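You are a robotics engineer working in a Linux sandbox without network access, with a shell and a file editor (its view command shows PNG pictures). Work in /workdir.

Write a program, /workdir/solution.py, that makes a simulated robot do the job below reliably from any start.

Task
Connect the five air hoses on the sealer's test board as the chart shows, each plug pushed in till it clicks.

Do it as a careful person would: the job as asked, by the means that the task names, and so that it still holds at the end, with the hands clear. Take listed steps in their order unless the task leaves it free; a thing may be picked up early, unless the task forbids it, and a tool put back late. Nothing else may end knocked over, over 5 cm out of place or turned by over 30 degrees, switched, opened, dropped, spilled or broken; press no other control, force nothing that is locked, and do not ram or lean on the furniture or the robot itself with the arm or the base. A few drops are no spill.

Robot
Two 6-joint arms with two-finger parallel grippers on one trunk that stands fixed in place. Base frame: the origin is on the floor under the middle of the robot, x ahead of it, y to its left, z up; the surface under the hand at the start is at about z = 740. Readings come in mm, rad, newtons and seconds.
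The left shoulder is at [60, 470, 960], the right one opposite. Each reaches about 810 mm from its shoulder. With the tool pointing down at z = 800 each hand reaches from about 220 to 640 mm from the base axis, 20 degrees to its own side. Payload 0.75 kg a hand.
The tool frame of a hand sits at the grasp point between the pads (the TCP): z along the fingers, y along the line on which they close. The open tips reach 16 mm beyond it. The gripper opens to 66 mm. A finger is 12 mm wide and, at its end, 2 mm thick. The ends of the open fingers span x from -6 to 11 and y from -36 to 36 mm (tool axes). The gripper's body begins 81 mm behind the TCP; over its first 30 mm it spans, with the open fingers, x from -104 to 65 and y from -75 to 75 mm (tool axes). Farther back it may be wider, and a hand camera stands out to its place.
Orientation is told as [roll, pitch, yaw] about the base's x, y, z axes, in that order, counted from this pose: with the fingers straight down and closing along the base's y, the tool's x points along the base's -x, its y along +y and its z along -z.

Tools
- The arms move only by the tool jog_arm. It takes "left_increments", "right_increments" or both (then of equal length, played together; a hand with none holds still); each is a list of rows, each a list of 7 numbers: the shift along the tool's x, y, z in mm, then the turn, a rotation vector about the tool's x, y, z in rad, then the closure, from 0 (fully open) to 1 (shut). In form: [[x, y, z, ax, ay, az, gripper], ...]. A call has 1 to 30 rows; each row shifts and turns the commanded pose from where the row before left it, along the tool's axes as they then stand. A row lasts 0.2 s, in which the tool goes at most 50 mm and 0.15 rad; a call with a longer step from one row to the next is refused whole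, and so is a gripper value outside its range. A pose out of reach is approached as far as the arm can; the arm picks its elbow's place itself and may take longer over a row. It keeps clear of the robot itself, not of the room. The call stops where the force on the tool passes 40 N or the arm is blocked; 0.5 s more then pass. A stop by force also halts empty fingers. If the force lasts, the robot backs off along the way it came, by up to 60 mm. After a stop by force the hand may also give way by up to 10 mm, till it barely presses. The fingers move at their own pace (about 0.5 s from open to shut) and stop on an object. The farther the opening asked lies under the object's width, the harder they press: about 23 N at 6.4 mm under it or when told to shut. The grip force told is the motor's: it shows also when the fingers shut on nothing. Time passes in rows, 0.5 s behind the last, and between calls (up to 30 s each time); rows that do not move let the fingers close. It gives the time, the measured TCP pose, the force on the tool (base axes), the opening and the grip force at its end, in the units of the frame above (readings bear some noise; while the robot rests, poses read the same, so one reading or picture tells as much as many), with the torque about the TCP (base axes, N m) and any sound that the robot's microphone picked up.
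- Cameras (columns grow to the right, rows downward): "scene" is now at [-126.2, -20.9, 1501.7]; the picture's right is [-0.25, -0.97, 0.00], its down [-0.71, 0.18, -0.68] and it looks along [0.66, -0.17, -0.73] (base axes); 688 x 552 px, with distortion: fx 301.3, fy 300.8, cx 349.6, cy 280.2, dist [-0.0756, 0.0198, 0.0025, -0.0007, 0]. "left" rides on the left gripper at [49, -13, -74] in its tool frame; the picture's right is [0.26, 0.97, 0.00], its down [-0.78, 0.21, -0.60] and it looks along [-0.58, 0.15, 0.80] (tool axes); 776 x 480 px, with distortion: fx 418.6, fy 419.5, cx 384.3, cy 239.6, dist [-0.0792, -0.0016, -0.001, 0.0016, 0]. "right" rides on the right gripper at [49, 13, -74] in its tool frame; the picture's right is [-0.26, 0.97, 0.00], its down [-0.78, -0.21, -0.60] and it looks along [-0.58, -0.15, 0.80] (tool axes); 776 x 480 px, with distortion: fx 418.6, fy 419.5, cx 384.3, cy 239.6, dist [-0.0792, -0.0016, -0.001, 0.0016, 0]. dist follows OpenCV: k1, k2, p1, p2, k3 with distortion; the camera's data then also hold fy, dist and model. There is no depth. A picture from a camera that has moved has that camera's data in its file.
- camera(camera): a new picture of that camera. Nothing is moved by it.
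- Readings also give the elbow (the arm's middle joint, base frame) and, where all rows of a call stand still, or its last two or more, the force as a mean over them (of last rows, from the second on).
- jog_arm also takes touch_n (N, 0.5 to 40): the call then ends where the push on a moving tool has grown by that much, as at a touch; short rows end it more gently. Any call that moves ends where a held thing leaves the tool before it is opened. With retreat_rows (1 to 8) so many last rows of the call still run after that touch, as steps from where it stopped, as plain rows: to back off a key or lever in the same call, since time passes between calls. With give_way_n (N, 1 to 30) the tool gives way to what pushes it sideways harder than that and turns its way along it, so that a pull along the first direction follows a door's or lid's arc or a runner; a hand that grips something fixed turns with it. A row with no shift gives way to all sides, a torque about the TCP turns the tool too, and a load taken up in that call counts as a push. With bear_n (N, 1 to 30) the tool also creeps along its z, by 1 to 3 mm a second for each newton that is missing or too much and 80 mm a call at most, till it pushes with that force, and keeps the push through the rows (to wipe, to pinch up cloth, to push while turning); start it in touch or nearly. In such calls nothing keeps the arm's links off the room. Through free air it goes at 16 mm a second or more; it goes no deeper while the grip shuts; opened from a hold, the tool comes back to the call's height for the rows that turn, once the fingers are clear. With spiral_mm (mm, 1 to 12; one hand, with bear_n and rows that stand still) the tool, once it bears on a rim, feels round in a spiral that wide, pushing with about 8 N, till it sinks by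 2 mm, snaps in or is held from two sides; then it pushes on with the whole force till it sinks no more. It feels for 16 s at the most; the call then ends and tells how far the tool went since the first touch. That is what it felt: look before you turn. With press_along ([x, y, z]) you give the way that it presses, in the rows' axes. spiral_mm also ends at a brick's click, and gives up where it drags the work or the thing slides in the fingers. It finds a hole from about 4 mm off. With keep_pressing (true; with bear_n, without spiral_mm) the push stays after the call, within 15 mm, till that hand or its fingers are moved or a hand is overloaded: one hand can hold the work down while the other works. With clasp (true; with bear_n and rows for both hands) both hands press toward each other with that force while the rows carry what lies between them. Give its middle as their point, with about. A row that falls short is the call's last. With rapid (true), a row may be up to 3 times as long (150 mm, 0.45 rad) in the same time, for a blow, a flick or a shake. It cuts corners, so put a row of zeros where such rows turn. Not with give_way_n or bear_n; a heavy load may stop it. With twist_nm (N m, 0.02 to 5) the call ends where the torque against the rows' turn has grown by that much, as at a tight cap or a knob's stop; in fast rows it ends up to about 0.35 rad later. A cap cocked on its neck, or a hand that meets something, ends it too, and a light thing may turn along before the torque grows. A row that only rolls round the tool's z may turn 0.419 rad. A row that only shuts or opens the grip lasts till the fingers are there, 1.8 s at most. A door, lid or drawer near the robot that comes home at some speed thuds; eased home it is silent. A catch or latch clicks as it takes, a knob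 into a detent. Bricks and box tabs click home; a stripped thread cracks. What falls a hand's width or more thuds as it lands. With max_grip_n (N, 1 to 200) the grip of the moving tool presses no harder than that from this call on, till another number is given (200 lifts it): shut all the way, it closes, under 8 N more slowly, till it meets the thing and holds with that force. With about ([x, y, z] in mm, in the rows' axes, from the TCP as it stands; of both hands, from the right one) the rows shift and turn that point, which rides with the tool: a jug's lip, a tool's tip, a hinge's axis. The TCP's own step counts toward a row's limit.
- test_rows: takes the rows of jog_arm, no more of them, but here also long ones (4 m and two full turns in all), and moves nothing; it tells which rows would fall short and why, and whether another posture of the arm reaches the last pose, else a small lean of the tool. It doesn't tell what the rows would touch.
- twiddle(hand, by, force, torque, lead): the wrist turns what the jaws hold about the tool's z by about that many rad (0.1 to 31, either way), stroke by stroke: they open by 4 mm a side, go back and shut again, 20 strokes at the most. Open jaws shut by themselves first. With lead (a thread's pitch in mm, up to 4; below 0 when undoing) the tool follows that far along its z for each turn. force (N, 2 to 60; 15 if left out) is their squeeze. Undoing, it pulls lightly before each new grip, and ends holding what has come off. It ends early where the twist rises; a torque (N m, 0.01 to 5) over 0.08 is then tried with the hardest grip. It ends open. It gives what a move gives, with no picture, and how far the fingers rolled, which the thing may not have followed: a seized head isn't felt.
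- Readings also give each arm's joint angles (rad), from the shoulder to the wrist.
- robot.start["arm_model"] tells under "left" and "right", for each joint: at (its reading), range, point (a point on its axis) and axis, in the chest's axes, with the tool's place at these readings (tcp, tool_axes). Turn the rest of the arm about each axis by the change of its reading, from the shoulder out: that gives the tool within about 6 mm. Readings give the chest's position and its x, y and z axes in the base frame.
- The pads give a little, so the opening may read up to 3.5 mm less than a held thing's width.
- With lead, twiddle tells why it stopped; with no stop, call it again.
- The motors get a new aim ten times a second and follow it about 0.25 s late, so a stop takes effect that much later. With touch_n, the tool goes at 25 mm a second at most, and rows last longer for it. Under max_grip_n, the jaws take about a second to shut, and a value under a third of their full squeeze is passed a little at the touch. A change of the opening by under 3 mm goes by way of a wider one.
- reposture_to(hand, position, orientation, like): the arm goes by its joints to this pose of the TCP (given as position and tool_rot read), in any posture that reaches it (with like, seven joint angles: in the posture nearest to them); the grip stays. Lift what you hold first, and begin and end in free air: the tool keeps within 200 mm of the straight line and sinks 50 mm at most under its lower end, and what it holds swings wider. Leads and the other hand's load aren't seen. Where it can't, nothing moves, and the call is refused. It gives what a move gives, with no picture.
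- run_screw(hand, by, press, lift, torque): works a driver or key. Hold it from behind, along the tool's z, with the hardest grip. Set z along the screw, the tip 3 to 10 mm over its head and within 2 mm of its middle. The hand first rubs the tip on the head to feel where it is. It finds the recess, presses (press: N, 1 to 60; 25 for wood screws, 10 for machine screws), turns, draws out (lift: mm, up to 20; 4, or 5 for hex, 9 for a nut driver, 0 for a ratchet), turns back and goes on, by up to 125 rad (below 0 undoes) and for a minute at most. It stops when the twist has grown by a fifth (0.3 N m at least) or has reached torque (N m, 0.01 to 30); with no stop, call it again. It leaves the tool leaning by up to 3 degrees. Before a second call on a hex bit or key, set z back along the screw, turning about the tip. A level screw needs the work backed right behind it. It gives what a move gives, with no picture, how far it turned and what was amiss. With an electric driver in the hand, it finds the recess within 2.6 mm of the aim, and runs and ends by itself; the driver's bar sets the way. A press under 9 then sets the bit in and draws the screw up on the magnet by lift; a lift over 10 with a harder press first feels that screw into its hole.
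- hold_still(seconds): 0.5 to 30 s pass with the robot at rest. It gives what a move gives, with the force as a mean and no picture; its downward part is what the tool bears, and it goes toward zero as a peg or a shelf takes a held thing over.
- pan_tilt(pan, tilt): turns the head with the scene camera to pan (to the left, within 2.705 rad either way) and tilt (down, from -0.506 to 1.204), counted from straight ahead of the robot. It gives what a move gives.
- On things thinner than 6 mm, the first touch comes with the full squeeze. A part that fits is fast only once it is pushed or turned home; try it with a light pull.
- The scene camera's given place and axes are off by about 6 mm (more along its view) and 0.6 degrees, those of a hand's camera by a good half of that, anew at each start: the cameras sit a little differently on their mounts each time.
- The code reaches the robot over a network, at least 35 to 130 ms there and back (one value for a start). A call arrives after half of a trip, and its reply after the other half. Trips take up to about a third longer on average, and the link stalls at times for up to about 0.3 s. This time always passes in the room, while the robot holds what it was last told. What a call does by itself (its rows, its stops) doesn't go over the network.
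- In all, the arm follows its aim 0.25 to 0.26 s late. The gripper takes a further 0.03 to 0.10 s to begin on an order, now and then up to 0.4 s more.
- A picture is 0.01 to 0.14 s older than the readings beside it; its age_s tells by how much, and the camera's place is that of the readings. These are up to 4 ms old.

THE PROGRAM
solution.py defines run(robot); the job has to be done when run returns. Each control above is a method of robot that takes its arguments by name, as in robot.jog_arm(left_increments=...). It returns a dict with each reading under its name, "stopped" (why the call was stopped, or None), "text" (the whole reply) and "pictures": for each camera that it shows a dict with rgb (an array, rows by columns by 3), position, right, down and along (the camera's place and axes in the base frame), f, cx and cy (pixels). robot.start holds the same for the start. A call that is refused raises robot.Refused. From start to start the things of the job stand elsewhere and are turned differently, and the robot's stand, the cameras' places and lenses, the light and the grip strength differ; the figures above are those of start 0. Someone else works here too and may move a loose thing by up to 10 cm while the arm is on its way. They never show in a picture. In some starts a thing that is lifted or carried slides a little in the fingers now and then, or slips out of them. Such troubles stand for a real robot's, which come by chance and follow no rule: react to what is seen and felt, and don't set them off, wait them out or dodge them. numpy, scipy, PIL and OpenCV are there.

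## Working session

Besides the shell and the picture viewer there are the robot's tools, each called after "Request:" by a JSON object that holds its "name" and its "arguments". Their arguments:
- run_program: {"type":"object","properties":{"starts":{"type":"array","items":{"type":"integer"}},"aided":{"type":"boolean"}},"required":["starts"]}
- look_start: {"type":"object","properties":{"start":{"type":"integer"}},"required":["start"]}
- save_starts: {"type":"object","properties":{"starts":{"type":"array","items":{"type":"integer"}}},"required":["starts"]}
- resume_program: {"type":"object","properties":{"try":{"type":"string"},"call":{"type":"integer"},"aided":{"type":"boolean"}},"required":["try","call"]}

Start 0 reads:
time_s: 0.0
left_position: [287.9, 37.0, 1041.5]
left_tool_rot: [0.012, 0.007, -0.002]
left_force: [-0.9, -0.8, 1.0]
left_moment: [0.0, -0.03, 0.01]
left_gripper_width: 66.0
left_finger_force: 0.0
left_joint angles: [1.086, 0.497, 0.0, 0.918, 0.0, 1.74, 1.084]
left_elbow: [151.1, 296.8, 1195.1]
right_position: [377.7, -289.5, 997.9]
right_tool_rot: [-0.002, 0.008, 0.002]
right_force: [-0.1, 0.0, -0.4]
right_moment: [0.01, 0.02, -0.01]
right_gripper_width: 66.0
right_finger_force: 0.0
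right_joint angles: [0.517, 0.045, 0.0, 1.724, 0.003, 1.382, 0.513]
right_elbow: [123.8, -434.0, 1257.1]
chest position: [-0.1, -0.0, 960.0]
chest axes: [[1.0, 0.0, 0.0], [0.0, 1.0, 0.0], [0.0, 0.0, 1.0]]
head pan, tilt: [-0.253, 0.824]
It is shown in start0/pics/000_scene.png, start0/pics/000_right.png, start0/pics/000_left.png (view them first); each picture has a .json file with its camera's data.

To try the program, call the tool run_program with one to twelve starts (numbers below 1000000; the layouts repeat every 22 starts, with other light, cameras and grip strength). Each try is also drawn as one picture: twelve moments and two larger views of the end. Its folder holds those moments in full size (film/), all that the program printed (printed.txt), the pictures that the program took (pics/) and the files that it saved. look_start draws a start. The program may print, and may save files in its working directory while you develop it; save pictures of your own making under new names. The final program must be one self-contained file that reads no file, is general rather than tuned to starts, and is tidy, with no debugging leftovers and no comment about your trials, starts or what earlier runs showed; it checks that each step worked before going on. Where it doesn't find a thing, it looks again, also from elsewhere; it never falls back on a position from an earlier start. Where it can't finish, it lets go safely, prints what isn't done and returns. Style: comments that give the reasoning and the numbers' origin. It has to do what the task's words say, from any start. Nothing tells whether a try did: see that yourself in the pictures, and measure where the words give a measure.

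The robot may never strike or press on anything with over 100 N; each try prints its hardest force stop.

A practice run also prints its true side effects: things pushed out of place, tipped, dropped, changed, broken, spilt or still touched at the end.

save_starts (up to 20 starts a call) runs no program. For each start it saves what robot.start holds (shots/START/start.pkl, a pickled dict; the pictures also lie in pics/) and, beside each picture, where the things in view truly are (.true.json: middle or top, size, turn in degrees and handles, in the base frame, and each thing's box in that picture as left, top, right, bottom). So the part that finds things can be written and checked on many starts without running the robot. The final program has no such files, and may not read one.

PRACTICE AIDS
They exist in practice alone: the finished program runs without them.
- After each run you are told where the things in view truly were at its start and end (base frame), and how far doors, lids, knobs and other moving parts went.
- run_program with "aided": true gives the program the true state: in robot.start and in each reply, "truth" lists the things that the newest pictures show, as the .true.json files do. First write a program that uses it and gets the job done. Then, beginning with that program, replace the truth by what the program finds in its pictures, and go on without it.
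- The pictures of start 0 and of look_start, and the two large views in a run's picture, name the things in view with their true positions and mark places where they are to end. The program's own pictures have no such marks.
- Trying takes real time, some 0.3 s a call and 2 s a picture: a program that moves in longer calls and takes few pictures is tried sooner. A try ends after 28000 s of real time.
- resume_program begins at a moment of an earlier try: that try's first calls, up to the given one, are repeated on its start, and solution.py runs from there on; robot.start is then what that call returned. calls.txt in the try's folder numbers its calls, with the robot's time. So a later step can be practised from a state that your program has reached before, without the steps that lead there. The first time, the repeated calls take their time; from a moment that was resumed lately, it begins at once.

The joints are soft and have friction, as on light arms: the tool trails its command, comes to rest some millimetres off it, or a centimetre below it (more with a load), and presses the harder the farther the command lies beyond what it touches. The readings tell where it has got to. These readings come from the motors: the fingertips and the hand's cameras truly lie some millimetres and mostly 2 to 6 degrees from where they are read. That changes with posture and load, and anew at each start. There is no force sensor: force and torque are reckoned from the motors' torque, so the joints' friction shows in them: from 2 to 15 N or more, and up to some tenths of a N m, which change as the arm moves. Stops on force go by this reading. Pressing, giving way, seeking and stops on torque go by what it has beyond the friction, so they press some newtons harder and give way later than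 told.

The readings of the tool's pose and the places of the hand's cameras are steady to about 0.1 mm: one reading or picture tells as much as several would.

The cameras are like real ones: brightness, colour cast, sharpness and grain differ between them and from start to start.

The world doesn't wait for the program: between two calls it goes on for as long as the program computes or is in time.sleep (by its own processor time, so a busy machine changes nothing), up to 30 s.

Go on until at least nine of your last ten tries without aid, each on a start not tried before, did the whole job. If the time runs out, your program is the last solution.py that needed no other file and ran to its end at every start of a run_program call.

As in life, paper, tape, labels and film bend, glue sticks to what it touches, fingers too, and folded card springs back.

```bash
cd /workdir; ls -laR . | head -50; cat start0/pics/*.json; nproc; python -V
```

```text
.:
total 16
drwxr-xr-x  4 agent agent 4096 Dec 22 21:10 .
drwxr-xr-x 22 root  root  4096 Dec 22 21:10 ..
drwxr-xr-x  2 agent agent 4096 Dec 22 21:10 pics
drwxr-xr-x  3 agent agent 4096 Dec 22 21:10 start0

./pics:
total 8
drwxr-xr-x 2 agent agent 4096 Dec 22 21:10 .
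drwxr-xr-x 4 agent agent 4096 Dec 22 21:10 ..

./start0:
total 12
drwxr-xr-x 3 agent agent 4096 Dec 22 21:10 .
drwxr-xr-x 4 agent agent 4096 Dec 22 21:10 ..
drwxr-xr-x 2 agent agent 4096 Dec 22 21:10 pics

./start0/pics:
total 1472
drwxr-xr-x 2 agent agent   4096 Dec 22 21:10 .
drwxr-xr-x 3 agent agent   4096 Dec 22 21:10 ..
-rw-r--r-- 1 agent agent    271 Jan  1  1970 000_left.json
-rw-r--r-- 1 agent agent 465164 Jan  1  1970 000_left.png
-rw-r--r-- 1 agent agent    278 Jan  1  1970 000_right.json
-rw-r--r-- 1 agent agent 493466 Jan  1  1970 000_right.png
-rw-r--r-- 1 agent agent    275 Jan  1  1970 000_scene.json
-rw-r--r-- 1 agent agent 520409 Jan  1  1970 000_scene.png
{"position": [240.6, 21.4, 1114.3], "right": [-0.256, 0.9666, 0.0136], "down": [0.78, 0.1983, 0.5936], "along": [0.5711, 0.1625, -0.8047], "f": 418.6, "cx": 384.3, "cy": 239.6, "fy": 419.5, "dist": [-0.0792, -0.0016, -0.001, 0.0016, 0], "model": "radial", "age_s": 0.098}{"position": [329.4, -276.3, 1073.1], "right": [0.2536, 0.9673, -0.0044], "down": [0.7816, -0.2023, 0.5901], "along": [0.5699, -0.1531, -0.8074], "f": 418.6, "cx": 384.3, "cy": 239.6, "fy": 419.5, "dist": [-0.0792, -0.0016, -0.001, 0.0016, 0], "model": "radial", "age_s": 0.107}{"position": [-126.2, -20.9, 1501.7], "right": [-0.25, -0.9682, 0.0], "down": [-0.7104, 0.1834, -0.6795], "along": [0.6579, -0.1699, -0.7337], "f": 301.3, "cx": 349.6, "cy": 280.2, "fy": 300.8, "dist": [-0.0756, 0.0198, 0.0025, -0.0007, 0], "model": "radial", "age_s": 0.092}2
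Python 3.13.15
```

View /workdir/start0/pics/000_scene.png

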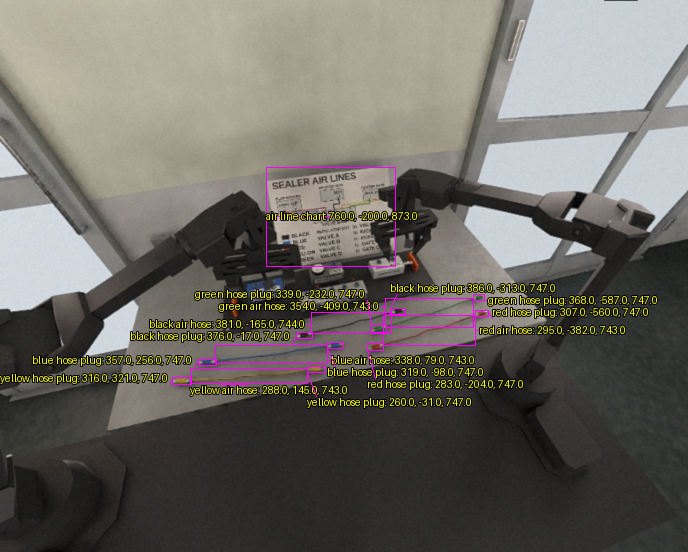

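View /workdir/start0/pics/000_right.png

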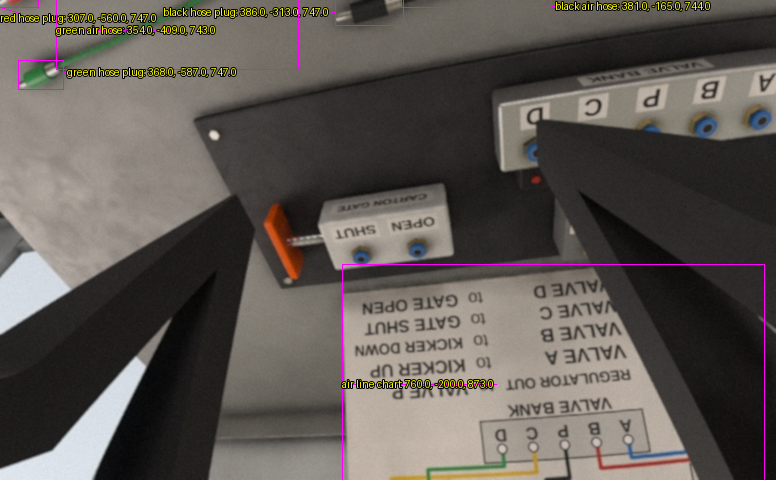

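View /workdir/start0/pics/000_left.png

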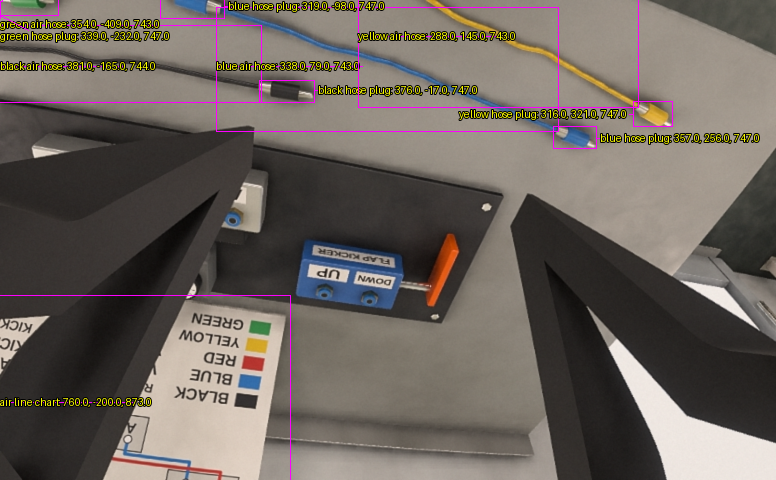

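Request:
{"name": "save_starts", "arguments": {"starts": [0,1,2,3,4,5,6,7,8,9,10,11,12,13,14,15,16,17,18,19]}}

```text
shots/0: start.pkl, pics/000_scene.true.json, pics/000_right.true.json, pics/000_left.true.json
shots/1: start.pkl, pics/000_scene.true.json, pics/000_right.true.json, pics/000_left.true.json
shots/2: start.pkl, pics/000_scene.true.json, pics/000_right.true.json, pics/000_left.true.json
shots/3: start.pkl, pics/000_scene.true.json, pics/000_right.true.json, pics/000_left.true.json
shots/4: start.pkl, pics/000_scene.true.json, pics/000_right.true.json, pics/000_left.true.json
shots/5: start.pkl, pics/000_scene.true.json, pics/000_right.true.json, pics/000_left.true.json
shots/6: start.pkl, pics/000_scene.true.json, pics/000_right.true.json, pics/000_left.true.json
shots/7: start.pkl, pics/000_scene.true.json, pics/000_right.true.json, pics/000_left.true.json
shots/8: start.pkl, pics/000_scene.true.json, pics/000_right.true.json, pics/000_left.true.json
shots/9: start.pkl, pics/000_scene.true.json, pics/000_right.true.json, pics/000_left.true.json
shots/10: start.pkl, pics/000_scene.true.json, pics/000_right.true.json, pics/000_left.true.json
shots/11: start.pkl, pics/000_scene.true.json, pics/000_right.true.json, pics/000_left.true.json
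shots/12: start.pkl, pics/000_scene.true.json, pics/000_right.true.json, pics/000_left.true.json
shots/13: start.pkl, pics/000_scene.true.json, pics/000_right.true.json, pics/000_left.true.json
shots/14: start.pkl, pics/000_scene.true.json, pics/000_right.true.json, pics/000_left.true.json
shots/15: start.pkl, pics/000_scene.true.json, pics/000_right.true.json, pics/000_left.true.json
shots/16: start.pkl, pics/000_scene.true.json, pics/000_right.true.json, pics/000_left.true.json
shots/17: start.pkl, pics/000_scene.true.json, pics/000_right.true.json, pics/000_left.true.json
shots/18: start.pkl, pics/000_scene.true.json, pics/000_right.true.json, pics/000_left.true.json
shots/19: start.pkl, pics/000_scene.true.json, pics/000_right.true.json, pics/000_left.true.json
```

Request:
{"name": "look_start", "arguments": {"start": 1}}

```text
time_s: 0.0
left_position: [351.9, 36.3, 969.8]
left_tool_rot: [0.014, 0.009, 0.0]
left_force: [0.1, 0.7, 0.7]
left_moment: [-0.02, -0.05, 0.0]
left_gripper_width: 66.0
left_finger_force: 0.1
left_joint angles: [0.977, 0.635, 0.0, 0.923, 0.0, 1.599, 0.977]
left_elbow: [186.1, 282.1, 1165.9]
right_position: [375.6, -347.8, 1076.9]
right_tool_rot: [-0.003, 0.005, 0.002]
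right_force: [0.0, 0.6, -1.6]
right_moment: [-0.01, 0.0, -0.03]
right_gripper_width: 66.0
right_finger_force: 0.1
right_joint angles: [0.37, -0.065, 0.0, 1.59, 0.0, 1.623, 0.367]
right_elbow: [96.9, -456.0, 1263.1]
chest position: [0.2, 0.1, 959.9]
chest axes: [[1.0, 0.0, 0.0], [0.0, 1.0, 0.0], [0.0, 0.0, 1.0]]
head pan, tilt: [-0.119, 0.838]
pictures: runs/002_start1/pics/000_scene.png, runs/002_start1/pics/000_right.png, runs/002_start1/pics/000_left.png
```

```bash
cd /workdir; ls shots/0 shots/0/pics; cat shots/0/pics/000_scene.true.json; echo; python -c "
import pickle
d=pickle.load(open('shots/0/start.pkl','rb'))
for k,v in d.items():
    if k=='pictures':
        for c,p in v.items(): print(c,{a:(b if a!='rgb' else b.shape) for a,b in p.items()})
    else: print(k,repr(v))
"; pip list 2>/dev/null; free -g; fc-list | head
```

```text
shots/0:
pics
start.pkl

shots/0/pics:
000_left.json
000_left.png
000_left.true.json
000_right.json
000_right.png
000_right.true.json
000_scene.json
000_scene.png
000_scene.true.json
{"time_s": 0.0, "things": [{"name": "black air hose", "centre": [381.0, -165.0, 744.0], "corners": [[376.0, -38.0, 747.0], [385.0, -292.0, 747.0], [385.0, -292.0, 747.0], [376.0, -38.0, 747.0]], "top_z": 747.0, "box": [311, 312, 391, 333]}, {"name": "black hose plug", "centre": [376.0, -17.0, 747.0], "size": [14.0, 14.0, 46.0], "yaw": 117.0, "tilt": 90, "foot_top_z": [740.0, 754.0], "box": [296, 332, 312, 338]}, {"name": "black hose plug", "centre": [386.0, -313.0, 747.0], "size": [14.0, 14.0, 46.0], "yaw": 102.0, "tilt": 90, "foot_top_z": [740.0, 754.0], "box": [390, 308, 405, 314]}, {"name": "blue air hose", "centre": [338.0, 79.0, 743.0], "corners": [[321.0, -77.0, 747.0], [321.0, -77.0, 747.0], [354.0, 235.0, 747.0], [354.0, 235.0, 747.0]], "top_z":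 747.0, "box": [215, 345, 327, 363]}, {"name": "blue hose plug", "centre": [357.0, 256.0, 747.0], "size": [14.0, 14.0, 46.0], "yaw": 94.0, "tilt": 90, "foot_top_z": [740.0, 754.0], "box": [198, 359, 216, 365]}, {"name": "blue hose plug", "centre": [319.0, -98.0, 747.0], "size": [14.0, 14.0, 46.0], "yaw": 117.0, "tilt": 90, "foot_top_z": [740.0, 754.0], "box": [327, 342, 343, 348]}, {"name": "red air hose", "centre": [295.0, -382.0, 743.0], "corners": [[284.0, -225.0, 747.0], [305.0, -539.0, 747.0], [305.0, -539.0, 747.0], [284.0, -225.0, 747.0]], "top_z": 747.0, "box": [383, 315, 475, 345]}, {"name": "red hose plug", "centre": [283.0, -204.0, 747.0], "size": [14.0, 14.0, 46.0], "yaw": 112.0, "tilt": 90, "foot_top_z": [740.0, 754.0], "box": [367, 343, 383, 350]}, {"name": "red hose plug", "centre": [307.0, -560.0, 747.0], "size": [14.0, 14.0, 46.0], "yaw": 114.0, "tilt": 90, "foot_top_z": [740.0, 754.0], "box": [475, 310, 488, 316]}, {"name": "yellow air hose", "centre": [288.0, 145.0, 743.0], "corners": [[264.0, -10.0, 747.0], [264.0, -10.0, 747.0], [313.0, 300.0, 747.0], [313.0, 300.0, 747.0]], "top_z": 747.0, "box": [190, 368, 307, 383]}, {"name": "yellow hose plug", "centre": [316.0, 321.0, 747.0], "size": [14.0, 14.0, 46.0], "yaw": 105.0, "tilt": 90, "foot_top_z": [740.0, 754.0], "box": [172, 377, 191, 384]}, {"name": "yellow hose plug", "centre": [260.0, -31.0, 747.0], "size": [14.0, 14.0, 46.0], "yaw": 92.0, "tilt": 90, "foot_top_z": [740.0, 754.0], "box": [307, 366, 325, 372]}, {"name": "green air hose", "centre": [354.0, -409.0, 743.0], "corners": [[341.0, -253.0, 747.0], [367.0, -566.0, 747.0], [367.0, -566.0, 747.0], [341.0, -253.0, 747.0]], "top_z": 747.0, "box": [385, 298, 473, 327]}, {"name": "green hose plug", "centre": [339.0, -232.0, 747.0], "size": [14.0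, 14.0, 46.0], "yaw": 109.0, "tilt": 90, "foot_top_z": [740.0, 754.0], "box": [371, 325, 386, 332]}, {"name": "green hose plug", "centre": [368.0, -587.0, 747.0], "size": [14.0, 14.0, 46.0], "yaw": 112.0, "tilt": 90, "foot_top_z": [740.0, 754.0], "box": [473, 294, 484, 300]}, {"name": "air line chart", "centre": [760.0, -200.0, 873.0], "size": [420.0, 193.0, 265.0], "yaw": -91.0, "tilt": 0, "foot_top_z": [740.0, 1005.0], "box": [266, 167, 395, 266]}]}
stopped None
text 'time_s: 0.0\nleft_position: [287.9, 37.0, 1041.5]\nleft_tool_rot: [0.012, 0.007, -0.002]\nleft_force: [-0.9, -0.8, 1.0]\nleft_moment: [0.0, -0.03, 0.01]\nleft_gripper_width: 66.0\nleft_finger_force: 0.0\nleft_joint angles: [1.086, 0.497, 0.0, 0.918, 0.0, 1.74, 1.084]\nleft_elbow: [151.1, 296.8, 1195.1]\nright_position: [377.7, -289.5, 997.9]\nright_tool_rot: [-0.002, 0.008, 0.002]\nright_force: [-0.1, 0.0, -0.4]\nright_moment: [0.01, 0.02, -0.01]\nright_gripper_width: 66.0\nright_finger_force: 0.0\nright_joint angles: [0.517, 0.045, 0.0, 1.724, 0.003, 1.382, 0.513]\nright_elbow: [123.8, -434.0, 1257.1]\nchest position: [-0.1, -0.0, 960.0]\nchest axes: [[1.0, 0.0, 0.0], [0.0, 1.0, 0.0], [0.0, 0.0, 1.0]]\nhead pan, tilt: [-0.253, 0.824]'
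time_s 0.0
left_position [287.9, 37.0, 1041.5]
left_tool_rot [0.012, 0.007, -0.002]
left_force [-0.9, -0.8, 1.0]
left_moment [0.0, -0.03, 0.01]
left_gripper_width 66.0
left_finger_force 0.0
left_joint angles [1.086, 0.497, 0.0, 0.918, 0.0, 1.74, 1.084]
left_elbow [151.1, 296.8, 1195.1]
right_position [377.7, -289.5, 997.9]
right_tool_rot [-0.002, 0.008, 0.002]
right_force [-0.1, 0.0, -0.4]
right_moment [0.01, 0.02, -0.01]
right_gripper_width 66.0
right_finger_force 0.0
right_joint angles [0.517, 0.045, 0.0, 1.724, 0.003, 1.382, 0.513]
right_elbow [123.8, -434.0, 1257.1]
chest position [-0.1, -0.0, 960.0]
chest axes [[1.0, 0.0, 0.0], [0.0, 1.0, 0.0], [0.0, 0.0, 1.0]]
head pan, tilt [-0.253, 0.824]
scene {'position': array([-126.2,  -20.9, 1501.7]), 'right': array([-0.25  , -0.9682,  0.    ]), 'down': array([-0.7104,  0.1834, -0.6795]), 'along': array([ 0.6579, -0.1699, -0.7337]), 'f': 301.3, 'cx': 349.6, 'cy': 280.2, 'fy': 300.8, 'dist': array([-0.0756,  0.0198,  0.0025, -0.0007,  0.    ]), 'model': 'radial', 'age_s': 0.092, 'rgb': (552, 688, 3)}
right {'position': array([ 329.4, -276.3, 1073.1]), 'right': array([ 0.2536,  0.9673, -0.0044]), 'down': array([ 0.7816, -0.2023,  0.5901]), 'along': array([ 0.5699, -0.1531, -0.8074]), 'f': 418.6, 'cx': 384.3, 'cy': 239.6, 'fy': 419.5, 'dist': array([-0.0792, -0.0016, -0.001 ,  0.0016,  0.    ]), 'model': 'radial', 'age_s': 0.107, 'rgb': (480, 776, 3)}
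left {'position': array([ 240.6,   21.4, 1114.3]), 'right': array([-0.256 ,  0.9666,  0.0136]), 'down': array([0.78  , 0.1983, 0.5936]), 'along': array([ 0.5711,  0.1625, -0.8047]), 'f': 418.6, 'cx': 384.3, 'cy': 239.6, 'fy': 419.5, 'dist': array([-0.0792, -0.0016, -0.001 ,  0.0016,  0.    ]), 'model': 'radial', 'age_s': 0.098, 'rgb': (480, 776, 3)}
arm_model {'left': {'at': [1.08612, 0.49812, 0.0, 0.91769, 0.00052, 1.73974, 1.0842], 'range': [[-3.05433, 3.05433], [-1.81514, 1.22173], [0.0, 0.0], [0.03491, 3.10669], [-3.05433, 3.05433], [-1.8326, 2.19911], [-3.05433, 3.05433]], 'point': [[60.0, 470.0, -48.0], [60.0, 470.0, 0.0], [60.0, 470.0, 0.0], [151.2, 296.9, 235.1], [243.2, 122.0, 265.9], [289.2, 34.6, 281.3], [288.5, 35.9, 176.6]], 'axis': [[0.0, 0.0, -1.0], [0.8849, 0.4659, 0.0], [0.0, 0.0, 0.0], [0.8849, 0.4659, 0.0], [-0.4603, 0.8743, -0.1542], [0.8849, 0.4658, -0.0006], [0.0071, -0.0122, 0.9999]], 'slides': [False, False, False, False, False, False, False], 'tcp': [287.9, 37.0, 81.6], 'tool_axes': [[-1.0, 0.0013, 0.0063], [0.0013, 0.9999, 0.0121], [-0.0063, 0.0122, -0.9999]]}, 'right': {'at': [0.51592, 0.04538, 0.0, 1.72369, 0.00262, 1.3816, 0.51313], 'range': [[-3.05433, 3.05433], [-1.81514, 1.22173], [0.0, 0.0], [0.03491, 3.10669], [-3.05433, 3.05433], [-1.8326, 2.19911], [-3.05433, 3.05433]], 'point': [[60.0, -470.0, -48.1], [60.0, -470.0, 0.0], [60.0, -470.0, 0.0], [123.6, -433.9, 297.0], [294.2, -337.2, 257.6], [379.4, -288.9, 237.9], [378.5, -289.1, 133.1]], 'axis': [[0.0, 0.0, 1.0], [-0.4933, 0.8699, 0.0], [0.0, 0.0, 0.0], [-0.4933, 0.8699, 0.0], [0.8528, 0.4836, -0.1971], [-0.4928, 0.8701, 0.0026], [-0.0093, -0.0023, -1.0]], 'slides': [False, False, False, False, False, False, False], 'tcp': [377.7, -289.3, 38.1], 'tool_axes': [[-1.0, -0.0014, 0.0085],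 [-0.0014, 1.0, -0.0023], [-0.0085, -0.0023, -1.0]]}}
               total        used        free      shared  buff/cache   available
Mem:               3           0           3           0           0           3
Swap:              0           0           0bash: fc-list: command not found
```

View /workdir/runs/002_start1/pics/000_scene.png

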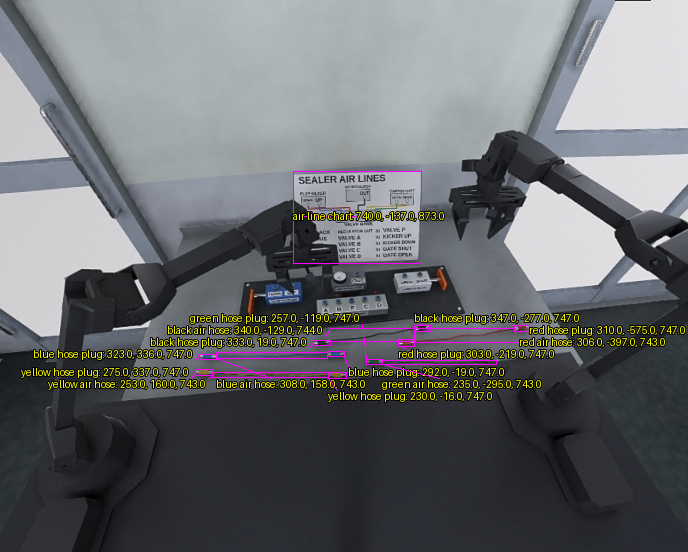

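View /workdir/runs/002_start1/pics/000_right.png

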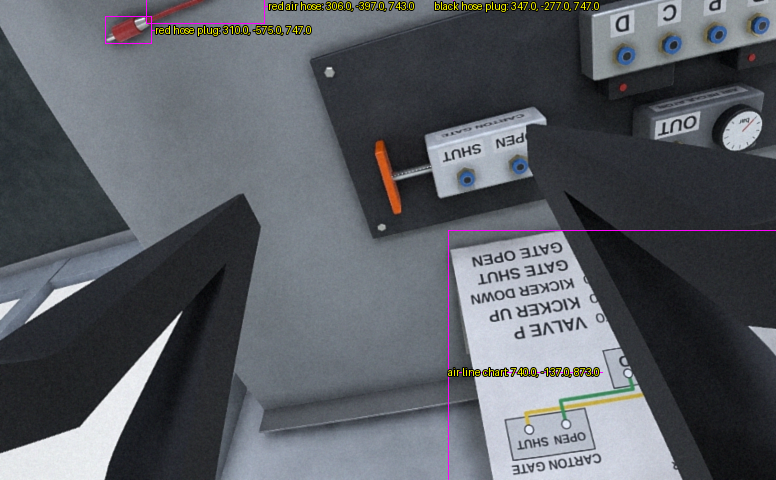

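View /workdir/runs/002_start1/pics/000_left.png

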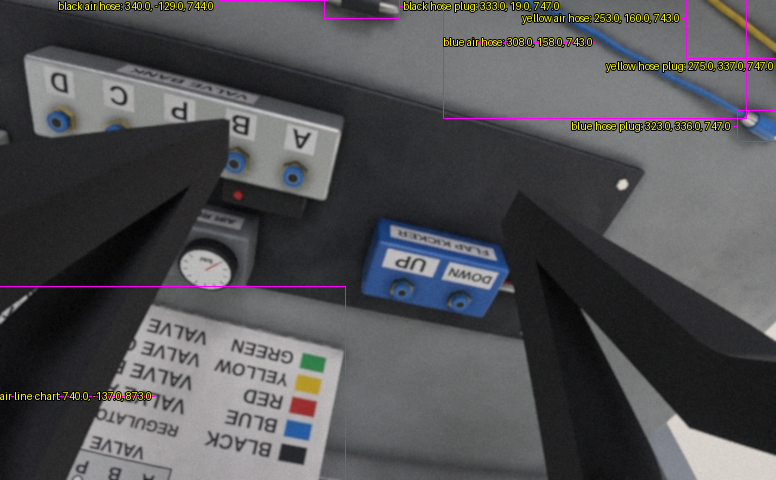

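```bash
cd /workdir; mkdir -p tmp; python -c "
import cv2,numpy as np,json
print(cv2.__version__, np.__version__)
for g in range(2):
  ims=[]
  for s in range(g*10,g*10+10):
    im=cv2.imread(f'shots/{s}/pics/000_scene.png')[140:420,140:560]
    im=cv2.resize(im,None,fx=1.5,fy=1.5,interpolation=cv2.INTER_CUBIC)
    cv2.putText(im,str(s),(5,20),0,0.7,(0,0,255),2)
    ims.append(im)
  ims+= [ims[0]*0]*2
  cv2.imwrite(f'tmp/m{g}.png',np.vstack([np.hstack(ims[i*3:i*3+3]) for i in range(4)]))
for s in range(20):
  t=json.load(open(f'shots/{s}/pics/000_scene.true.json'))['things']
  print(s,' '.join(x['name'][:3]+str([int(v) for v in x['centre'][:2]]).replace(' ','') for x in t if 'plug' in x['name']), [(x['centre'],x['yaw'],x['size']) for x in t if 'chart' in x['name']], [x['name'] for x in t if 'hose' not in x['name'] and 'chart' not in x['name']])
"
```

```text
4.12.0 2.3.5
0 bla[376,-17] bla[386,-313] blu[357,256] blu[319,-98] red[283,-204] red[307,-560] yel[316,321] yel[260,-31] gre[339,-232] gre[368,-587] [([760.0, -200.0, 873.0], -91.0, [420.0, 193.0, 265.0])] []
1 bla[333,19] bla[347,-277] blu[323,336] blu[292,-19] red[303,-219] red[310,-575] yel[275,337] yel[230,-16] gre[257,-119] [([740.0, -137.0, 873.0], -94.0, [420.0, 193.0, 265.0])] []
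2 bla[389,95] bla[372,-201] blu[338,297] blu[318,-58] red[298,-134] red[281,-490] yel[412,341] yel[359,-11] gre[350,-107] gre[344,-463] [] []
3 bla[356,235] bla[324,-59] blu[293,395] blu[276,39] red[233,-135] red[365,-465] yel[228,391] yel[231,35] gre[249,-37] gre[265,-393] [([711.0, 122.0, 873.0], -89.0, [420.0, 193.0, 265.0])] []
4 bla[408,81] bla[373,-213] blu[379,356] blu[379,0] red[258,-120] red[278,-475] yel[293,294] yel[336,-59] gre[301,-28] gre[348,-380] [] []
5 bla[352,98] bla[398,-194] blu[442,372] blu[314,53] red[346,-49] red[399,-401] yel[304,264] yel[270,-90] gre[311,-129] gre[383,-477] [] []
6 bla[335,199] bla[339,-97] blu[299,445] blu[304,89] red[218,-57] red[232,-413] yel[232,446] yel[246,90] gre[267,-49] gre[348,-396] [] []
7 bla[334,169] bla[346,-126] blu[330,461] blu[290,108] red[235,-54] red[283,-407] yel[244,406] yel[237,50] gre[315,33] gre[251,-317] [] []
8 bla[562,51] bla[431,-210] blu[429,247] blu[401,-107] red[314,-174] red[317,-530] yel[358,324] yel[347,-32] gre[367,-181] gre[444,-529] [] []
9 bla[327,139] bla[301,-155] blu[357,375] blu[298,24] red[235,-59] red[221,-415] yel[286,438] yel[228,86] gre[257,-57] gre[367,-393] [([756.0, -128.0, 873.0], -91.0, [420.0, 193.0, 265.0])] []
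10 bla[348,63] bla[339,-233] blu[292,441] blu[295,85] red[219,-102] red[249,-456] yel[339,415] yel[239,74] gre[284,-50] gre[326,-403] [] []
11 bla[351,-84] bla[318,-378] blu[326,288] blu[296,-67] red[256,-251] red[361,-591] yel[268,211] gre[307,-268] gre[433,-601] [([729.0, -227.0, 873.0], -91.0, [420.0, 193.0, 265.0])] []
12 bla[365,148] bla[373,-148] blu[365,388] blu[350,33] red[272,-82] red[263,-438] yel[266,390] yel[265,34] gre[357,-29] gre[363,-385] [([762.0, -134.0, 873.0], -92.0, [420.0, 193.0, 265.0])] []
13 bla[388,-11] bla[404,-306] blu[361,244] blu[363,-112] red[311,-245] red[423,-583] yel[427,304] yel[308,-27] gre[263,-170] gre[371,-509] [] []
14 bla[386,82] bla[408,-213] blu[321,348] blu[333,-7] red[282,-175] red[269,-531] yel[282,334] yel[302,-22] gre[342,-126] gre[358,-482] [] []
15 bla[311,257] bla[319,-39] blu[274,444] blu[284,88] red[257,-3] red[227,-358] yel[220,351] gre[292,26] gre[323,-329] [] []
16 bla[346,6] bla[356,-290] blu[348,296] blu[315,-58] red[341,-226] red[234,-553] yel[287,379] yel[231,27] gre[256,-123] gre[326,-472] [([763.0, -140.0, 873.0], -89.0, [420.0, 193.0, 265.0])] []
17 bla[383,-12] bla[372,-308] blu[423,359] blu[343,12] red[296,-140] red[394,-481] yel[370,292] yel[278,-52] gre[356,-143] gre[310,-492] [] []
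18 bla[357,93] bla[339,-202] blu[300,397] blu[307,41] red[248,-115] red[351,-454] yel[210,348] yel[222,-8] gre[291,-103] gre[309,-457] [] []
19 bla[381,73] bla[302,-212] blu[362,412] blu[346,56] red[318,-2] red[268,-355] yel[291,370] yel[271,14] gre[254,-120] gre[390,-442] [] []
```

View /workdir/tmp/m0.png

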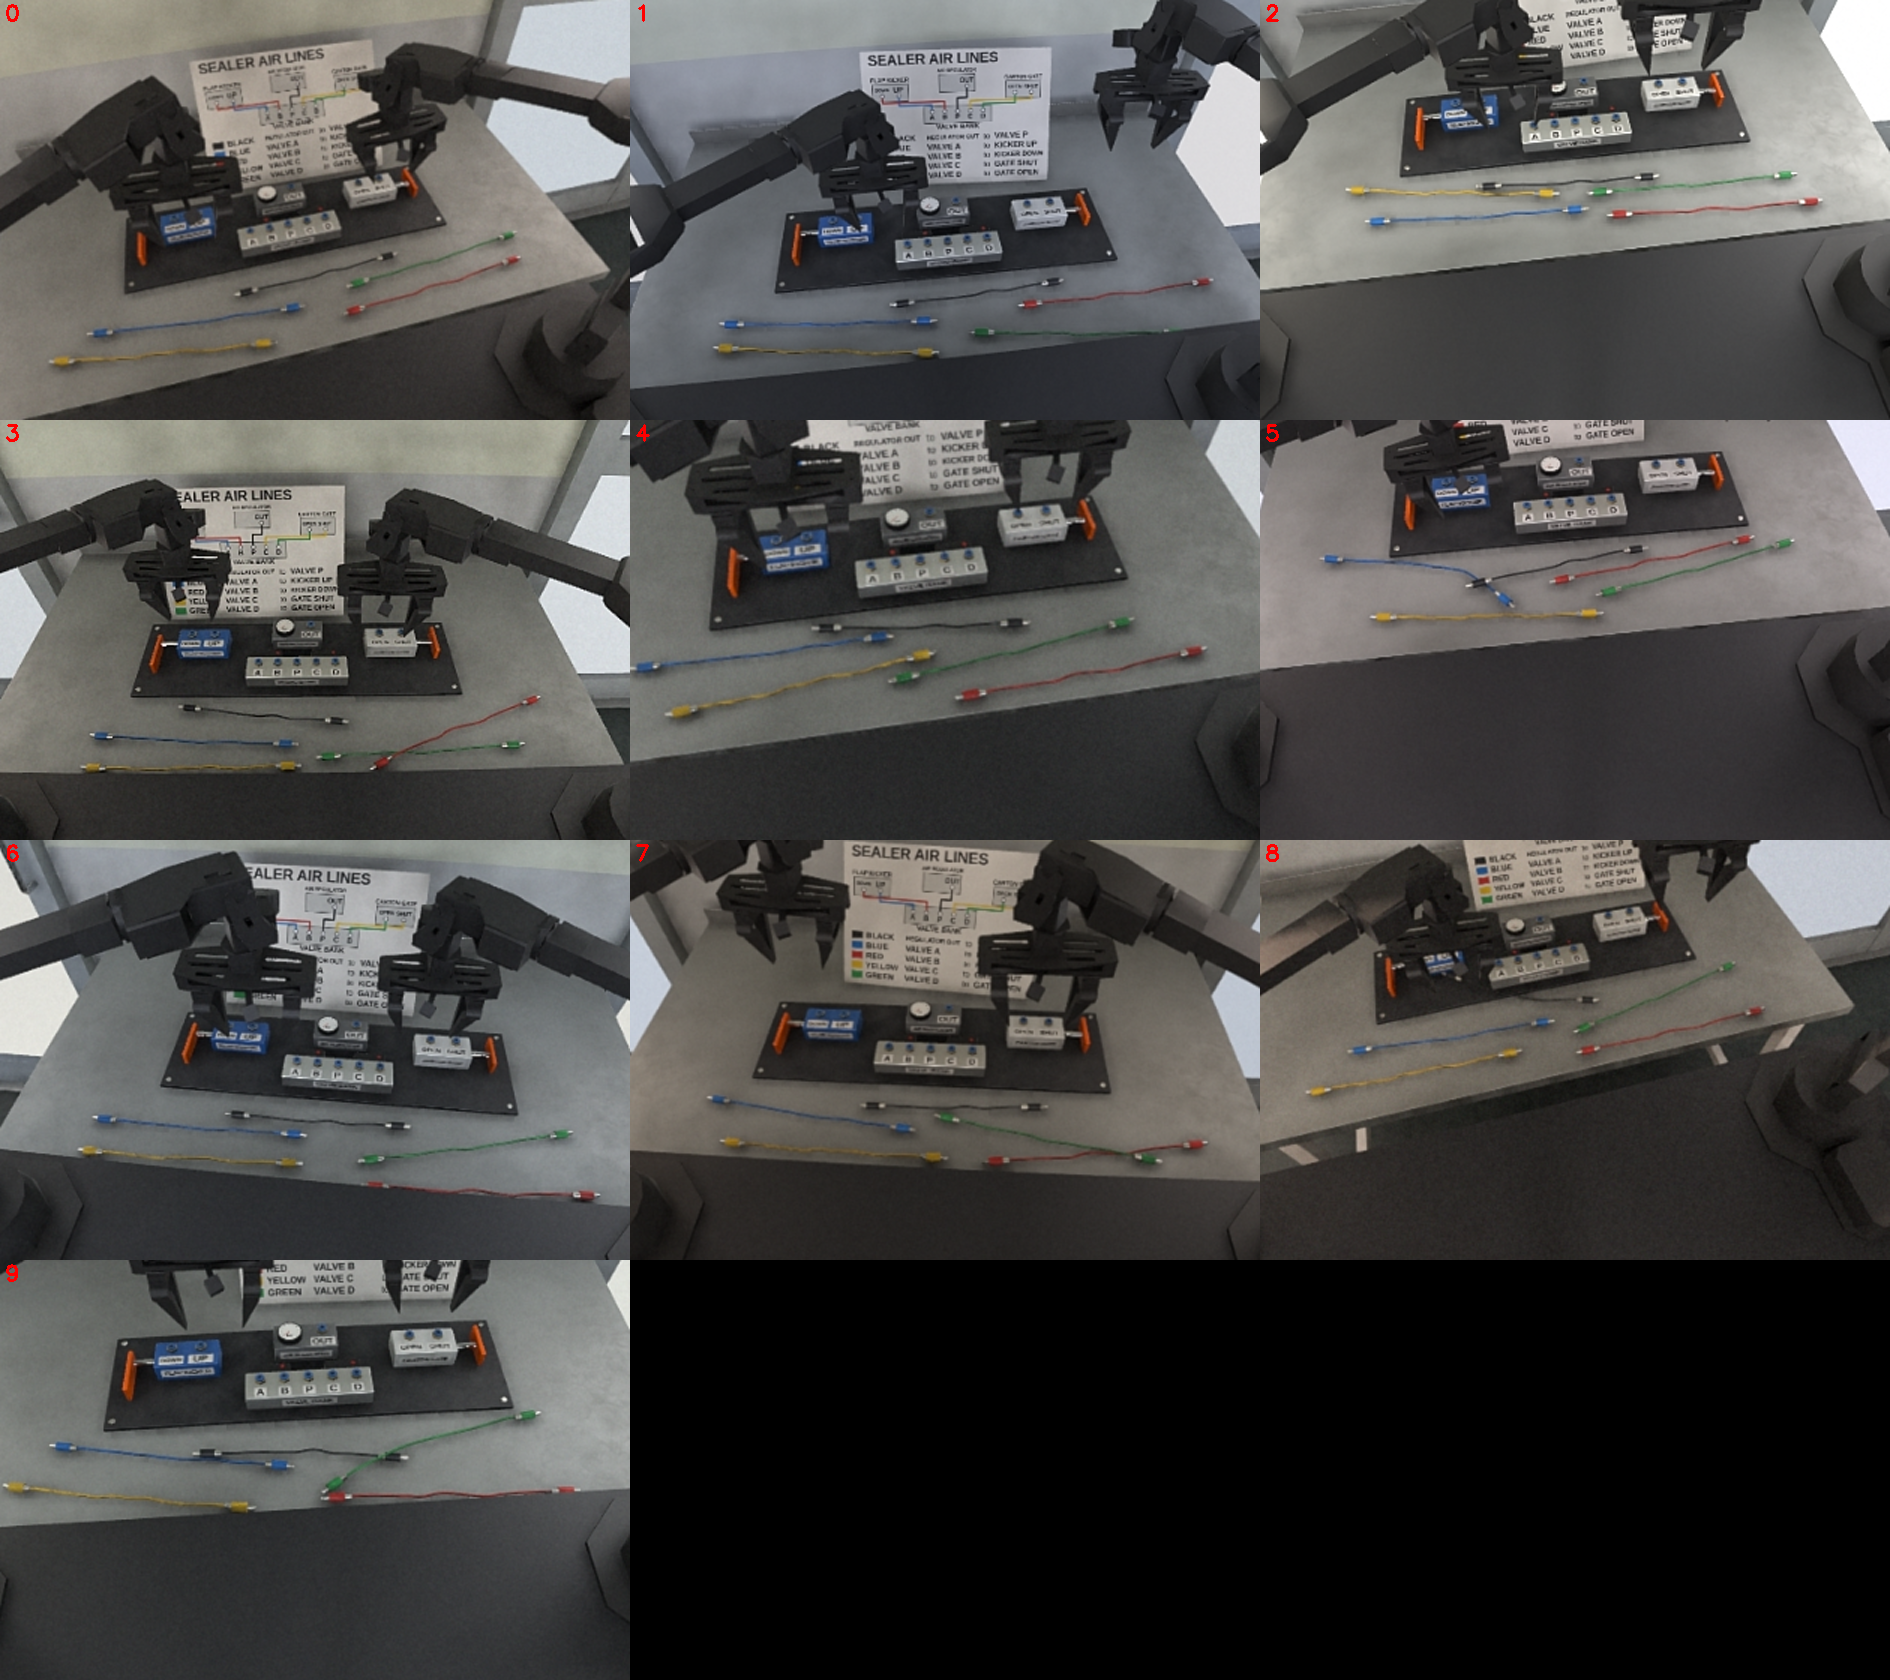

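View /workdir/tmp/m1.png

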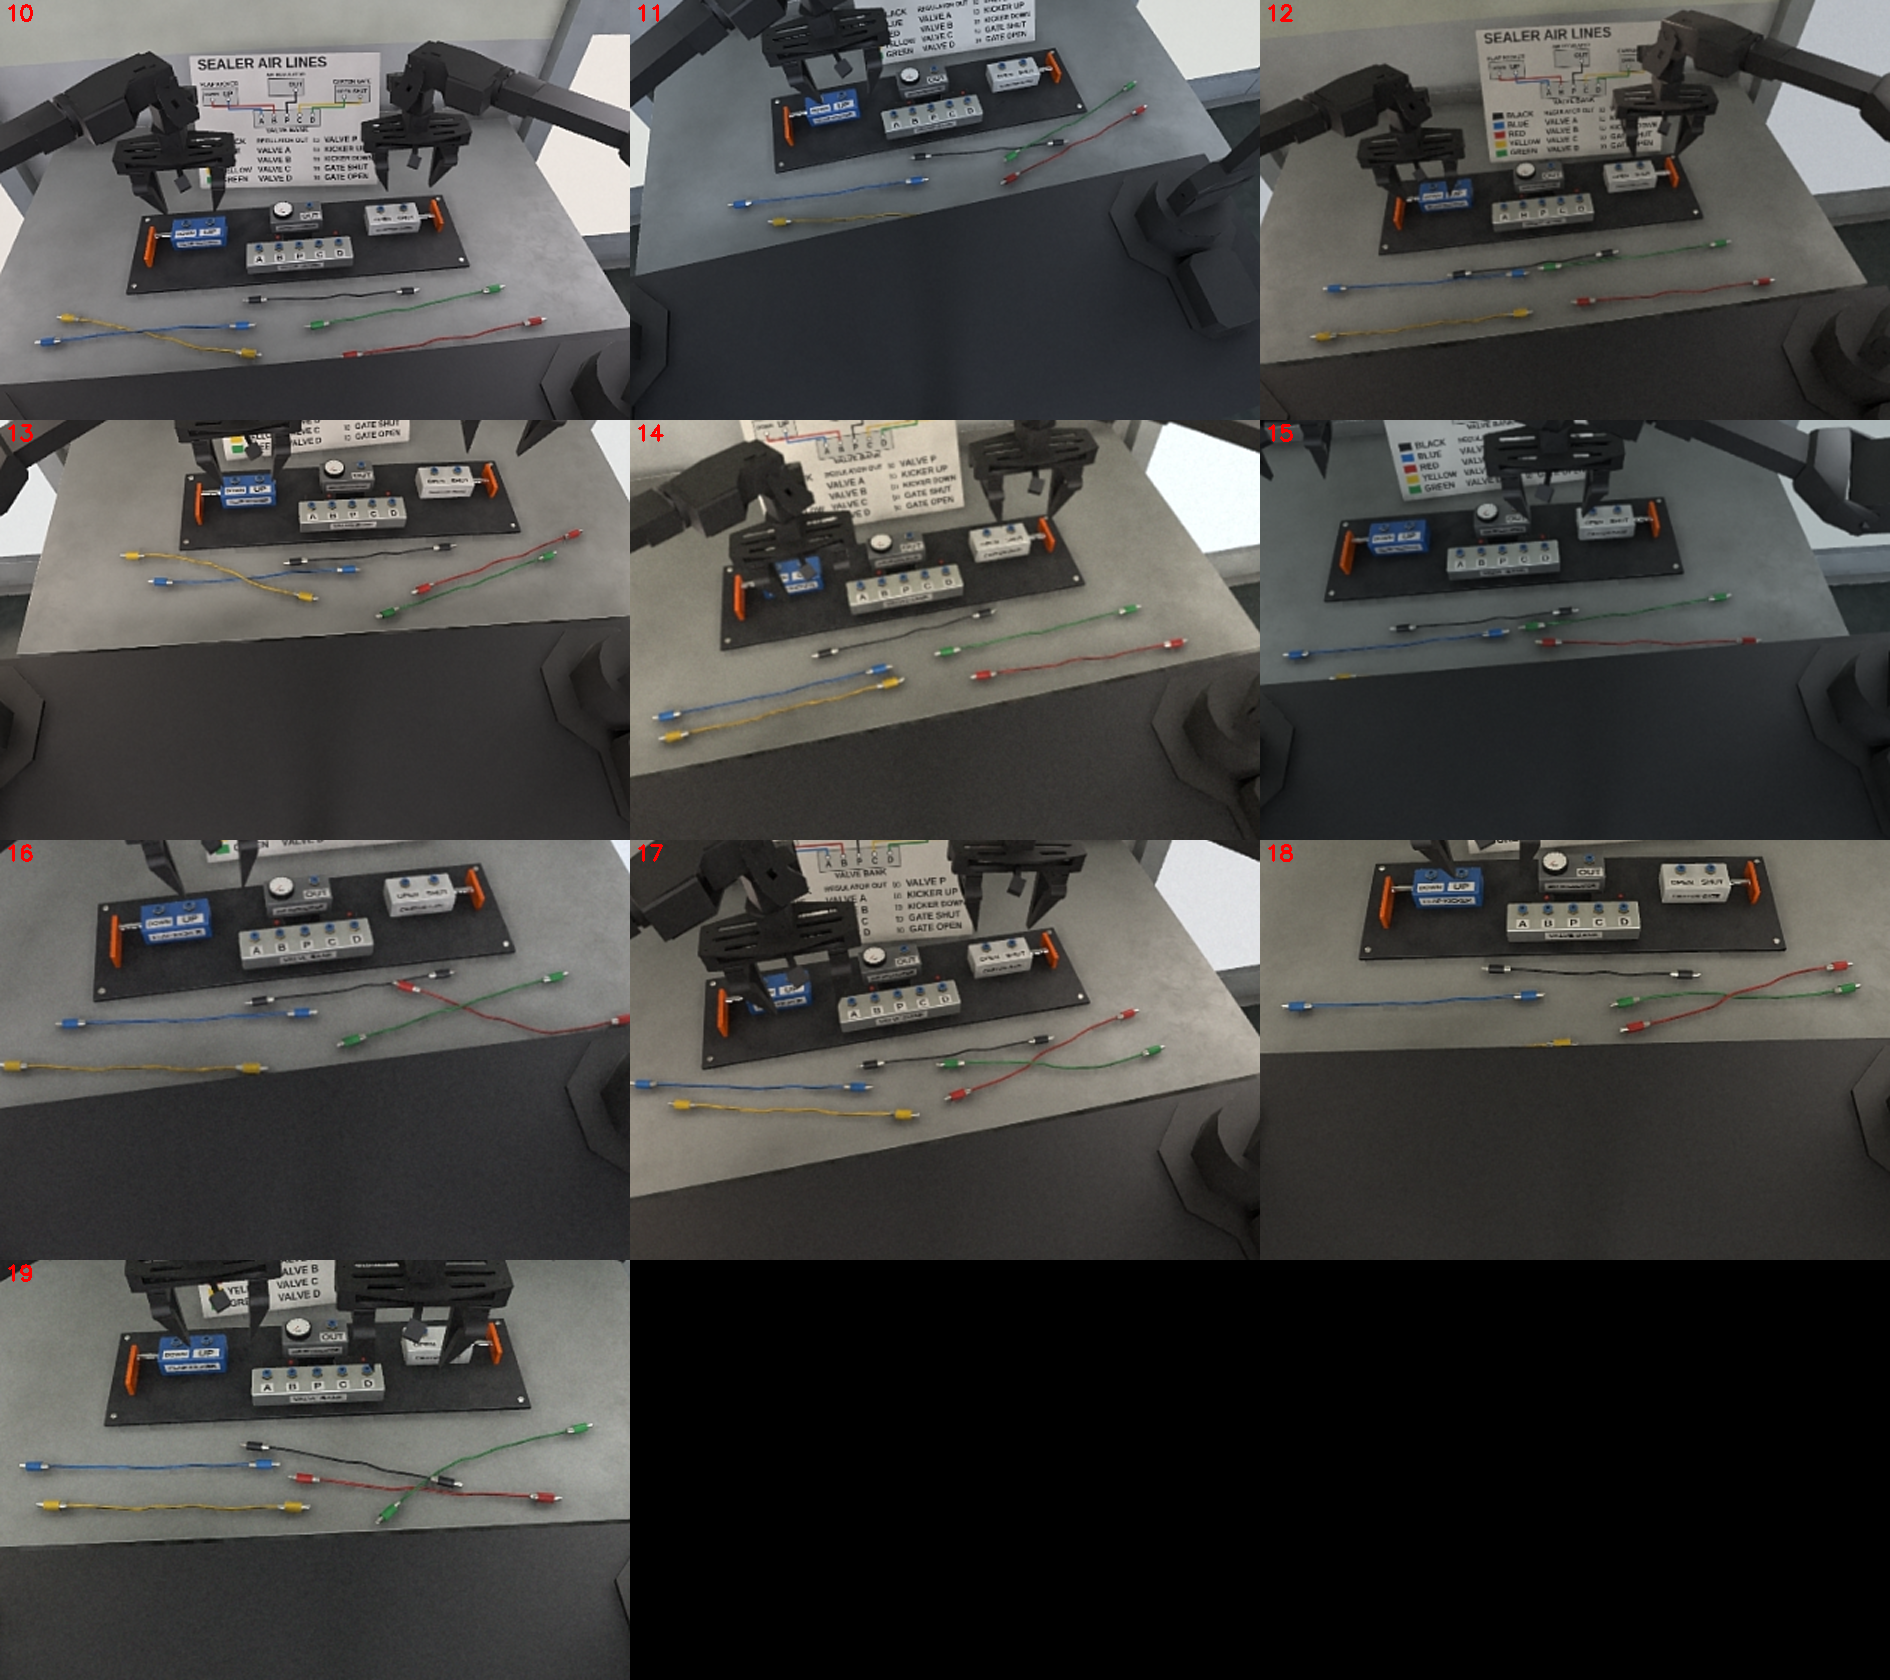

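Request:
{"name": "save_starts", "arguments": {"starts": [20,21,22,23,30]}}

```text
shots/20: start.pkl, pics/000_scene.true.json, pics/000_right.true.json, pics/000_left.true.json
shots/21: start.pkl, pics/000_scene.true.json, pics/000_right.true.json, pics/000_left.true.json
shots/22: start.pkl, pics/000_scene.true.json, pics/000_right.true.json, pics/000_left.true.json
shots/23: start.pkl, pics/000_scene.true.json, pics/000_right.true.json, pics/000_left.true.json
shots/30: start.pkl, pics/000_scene.true.json, pics/000_right.true.json, pics/000_left.true.json
```

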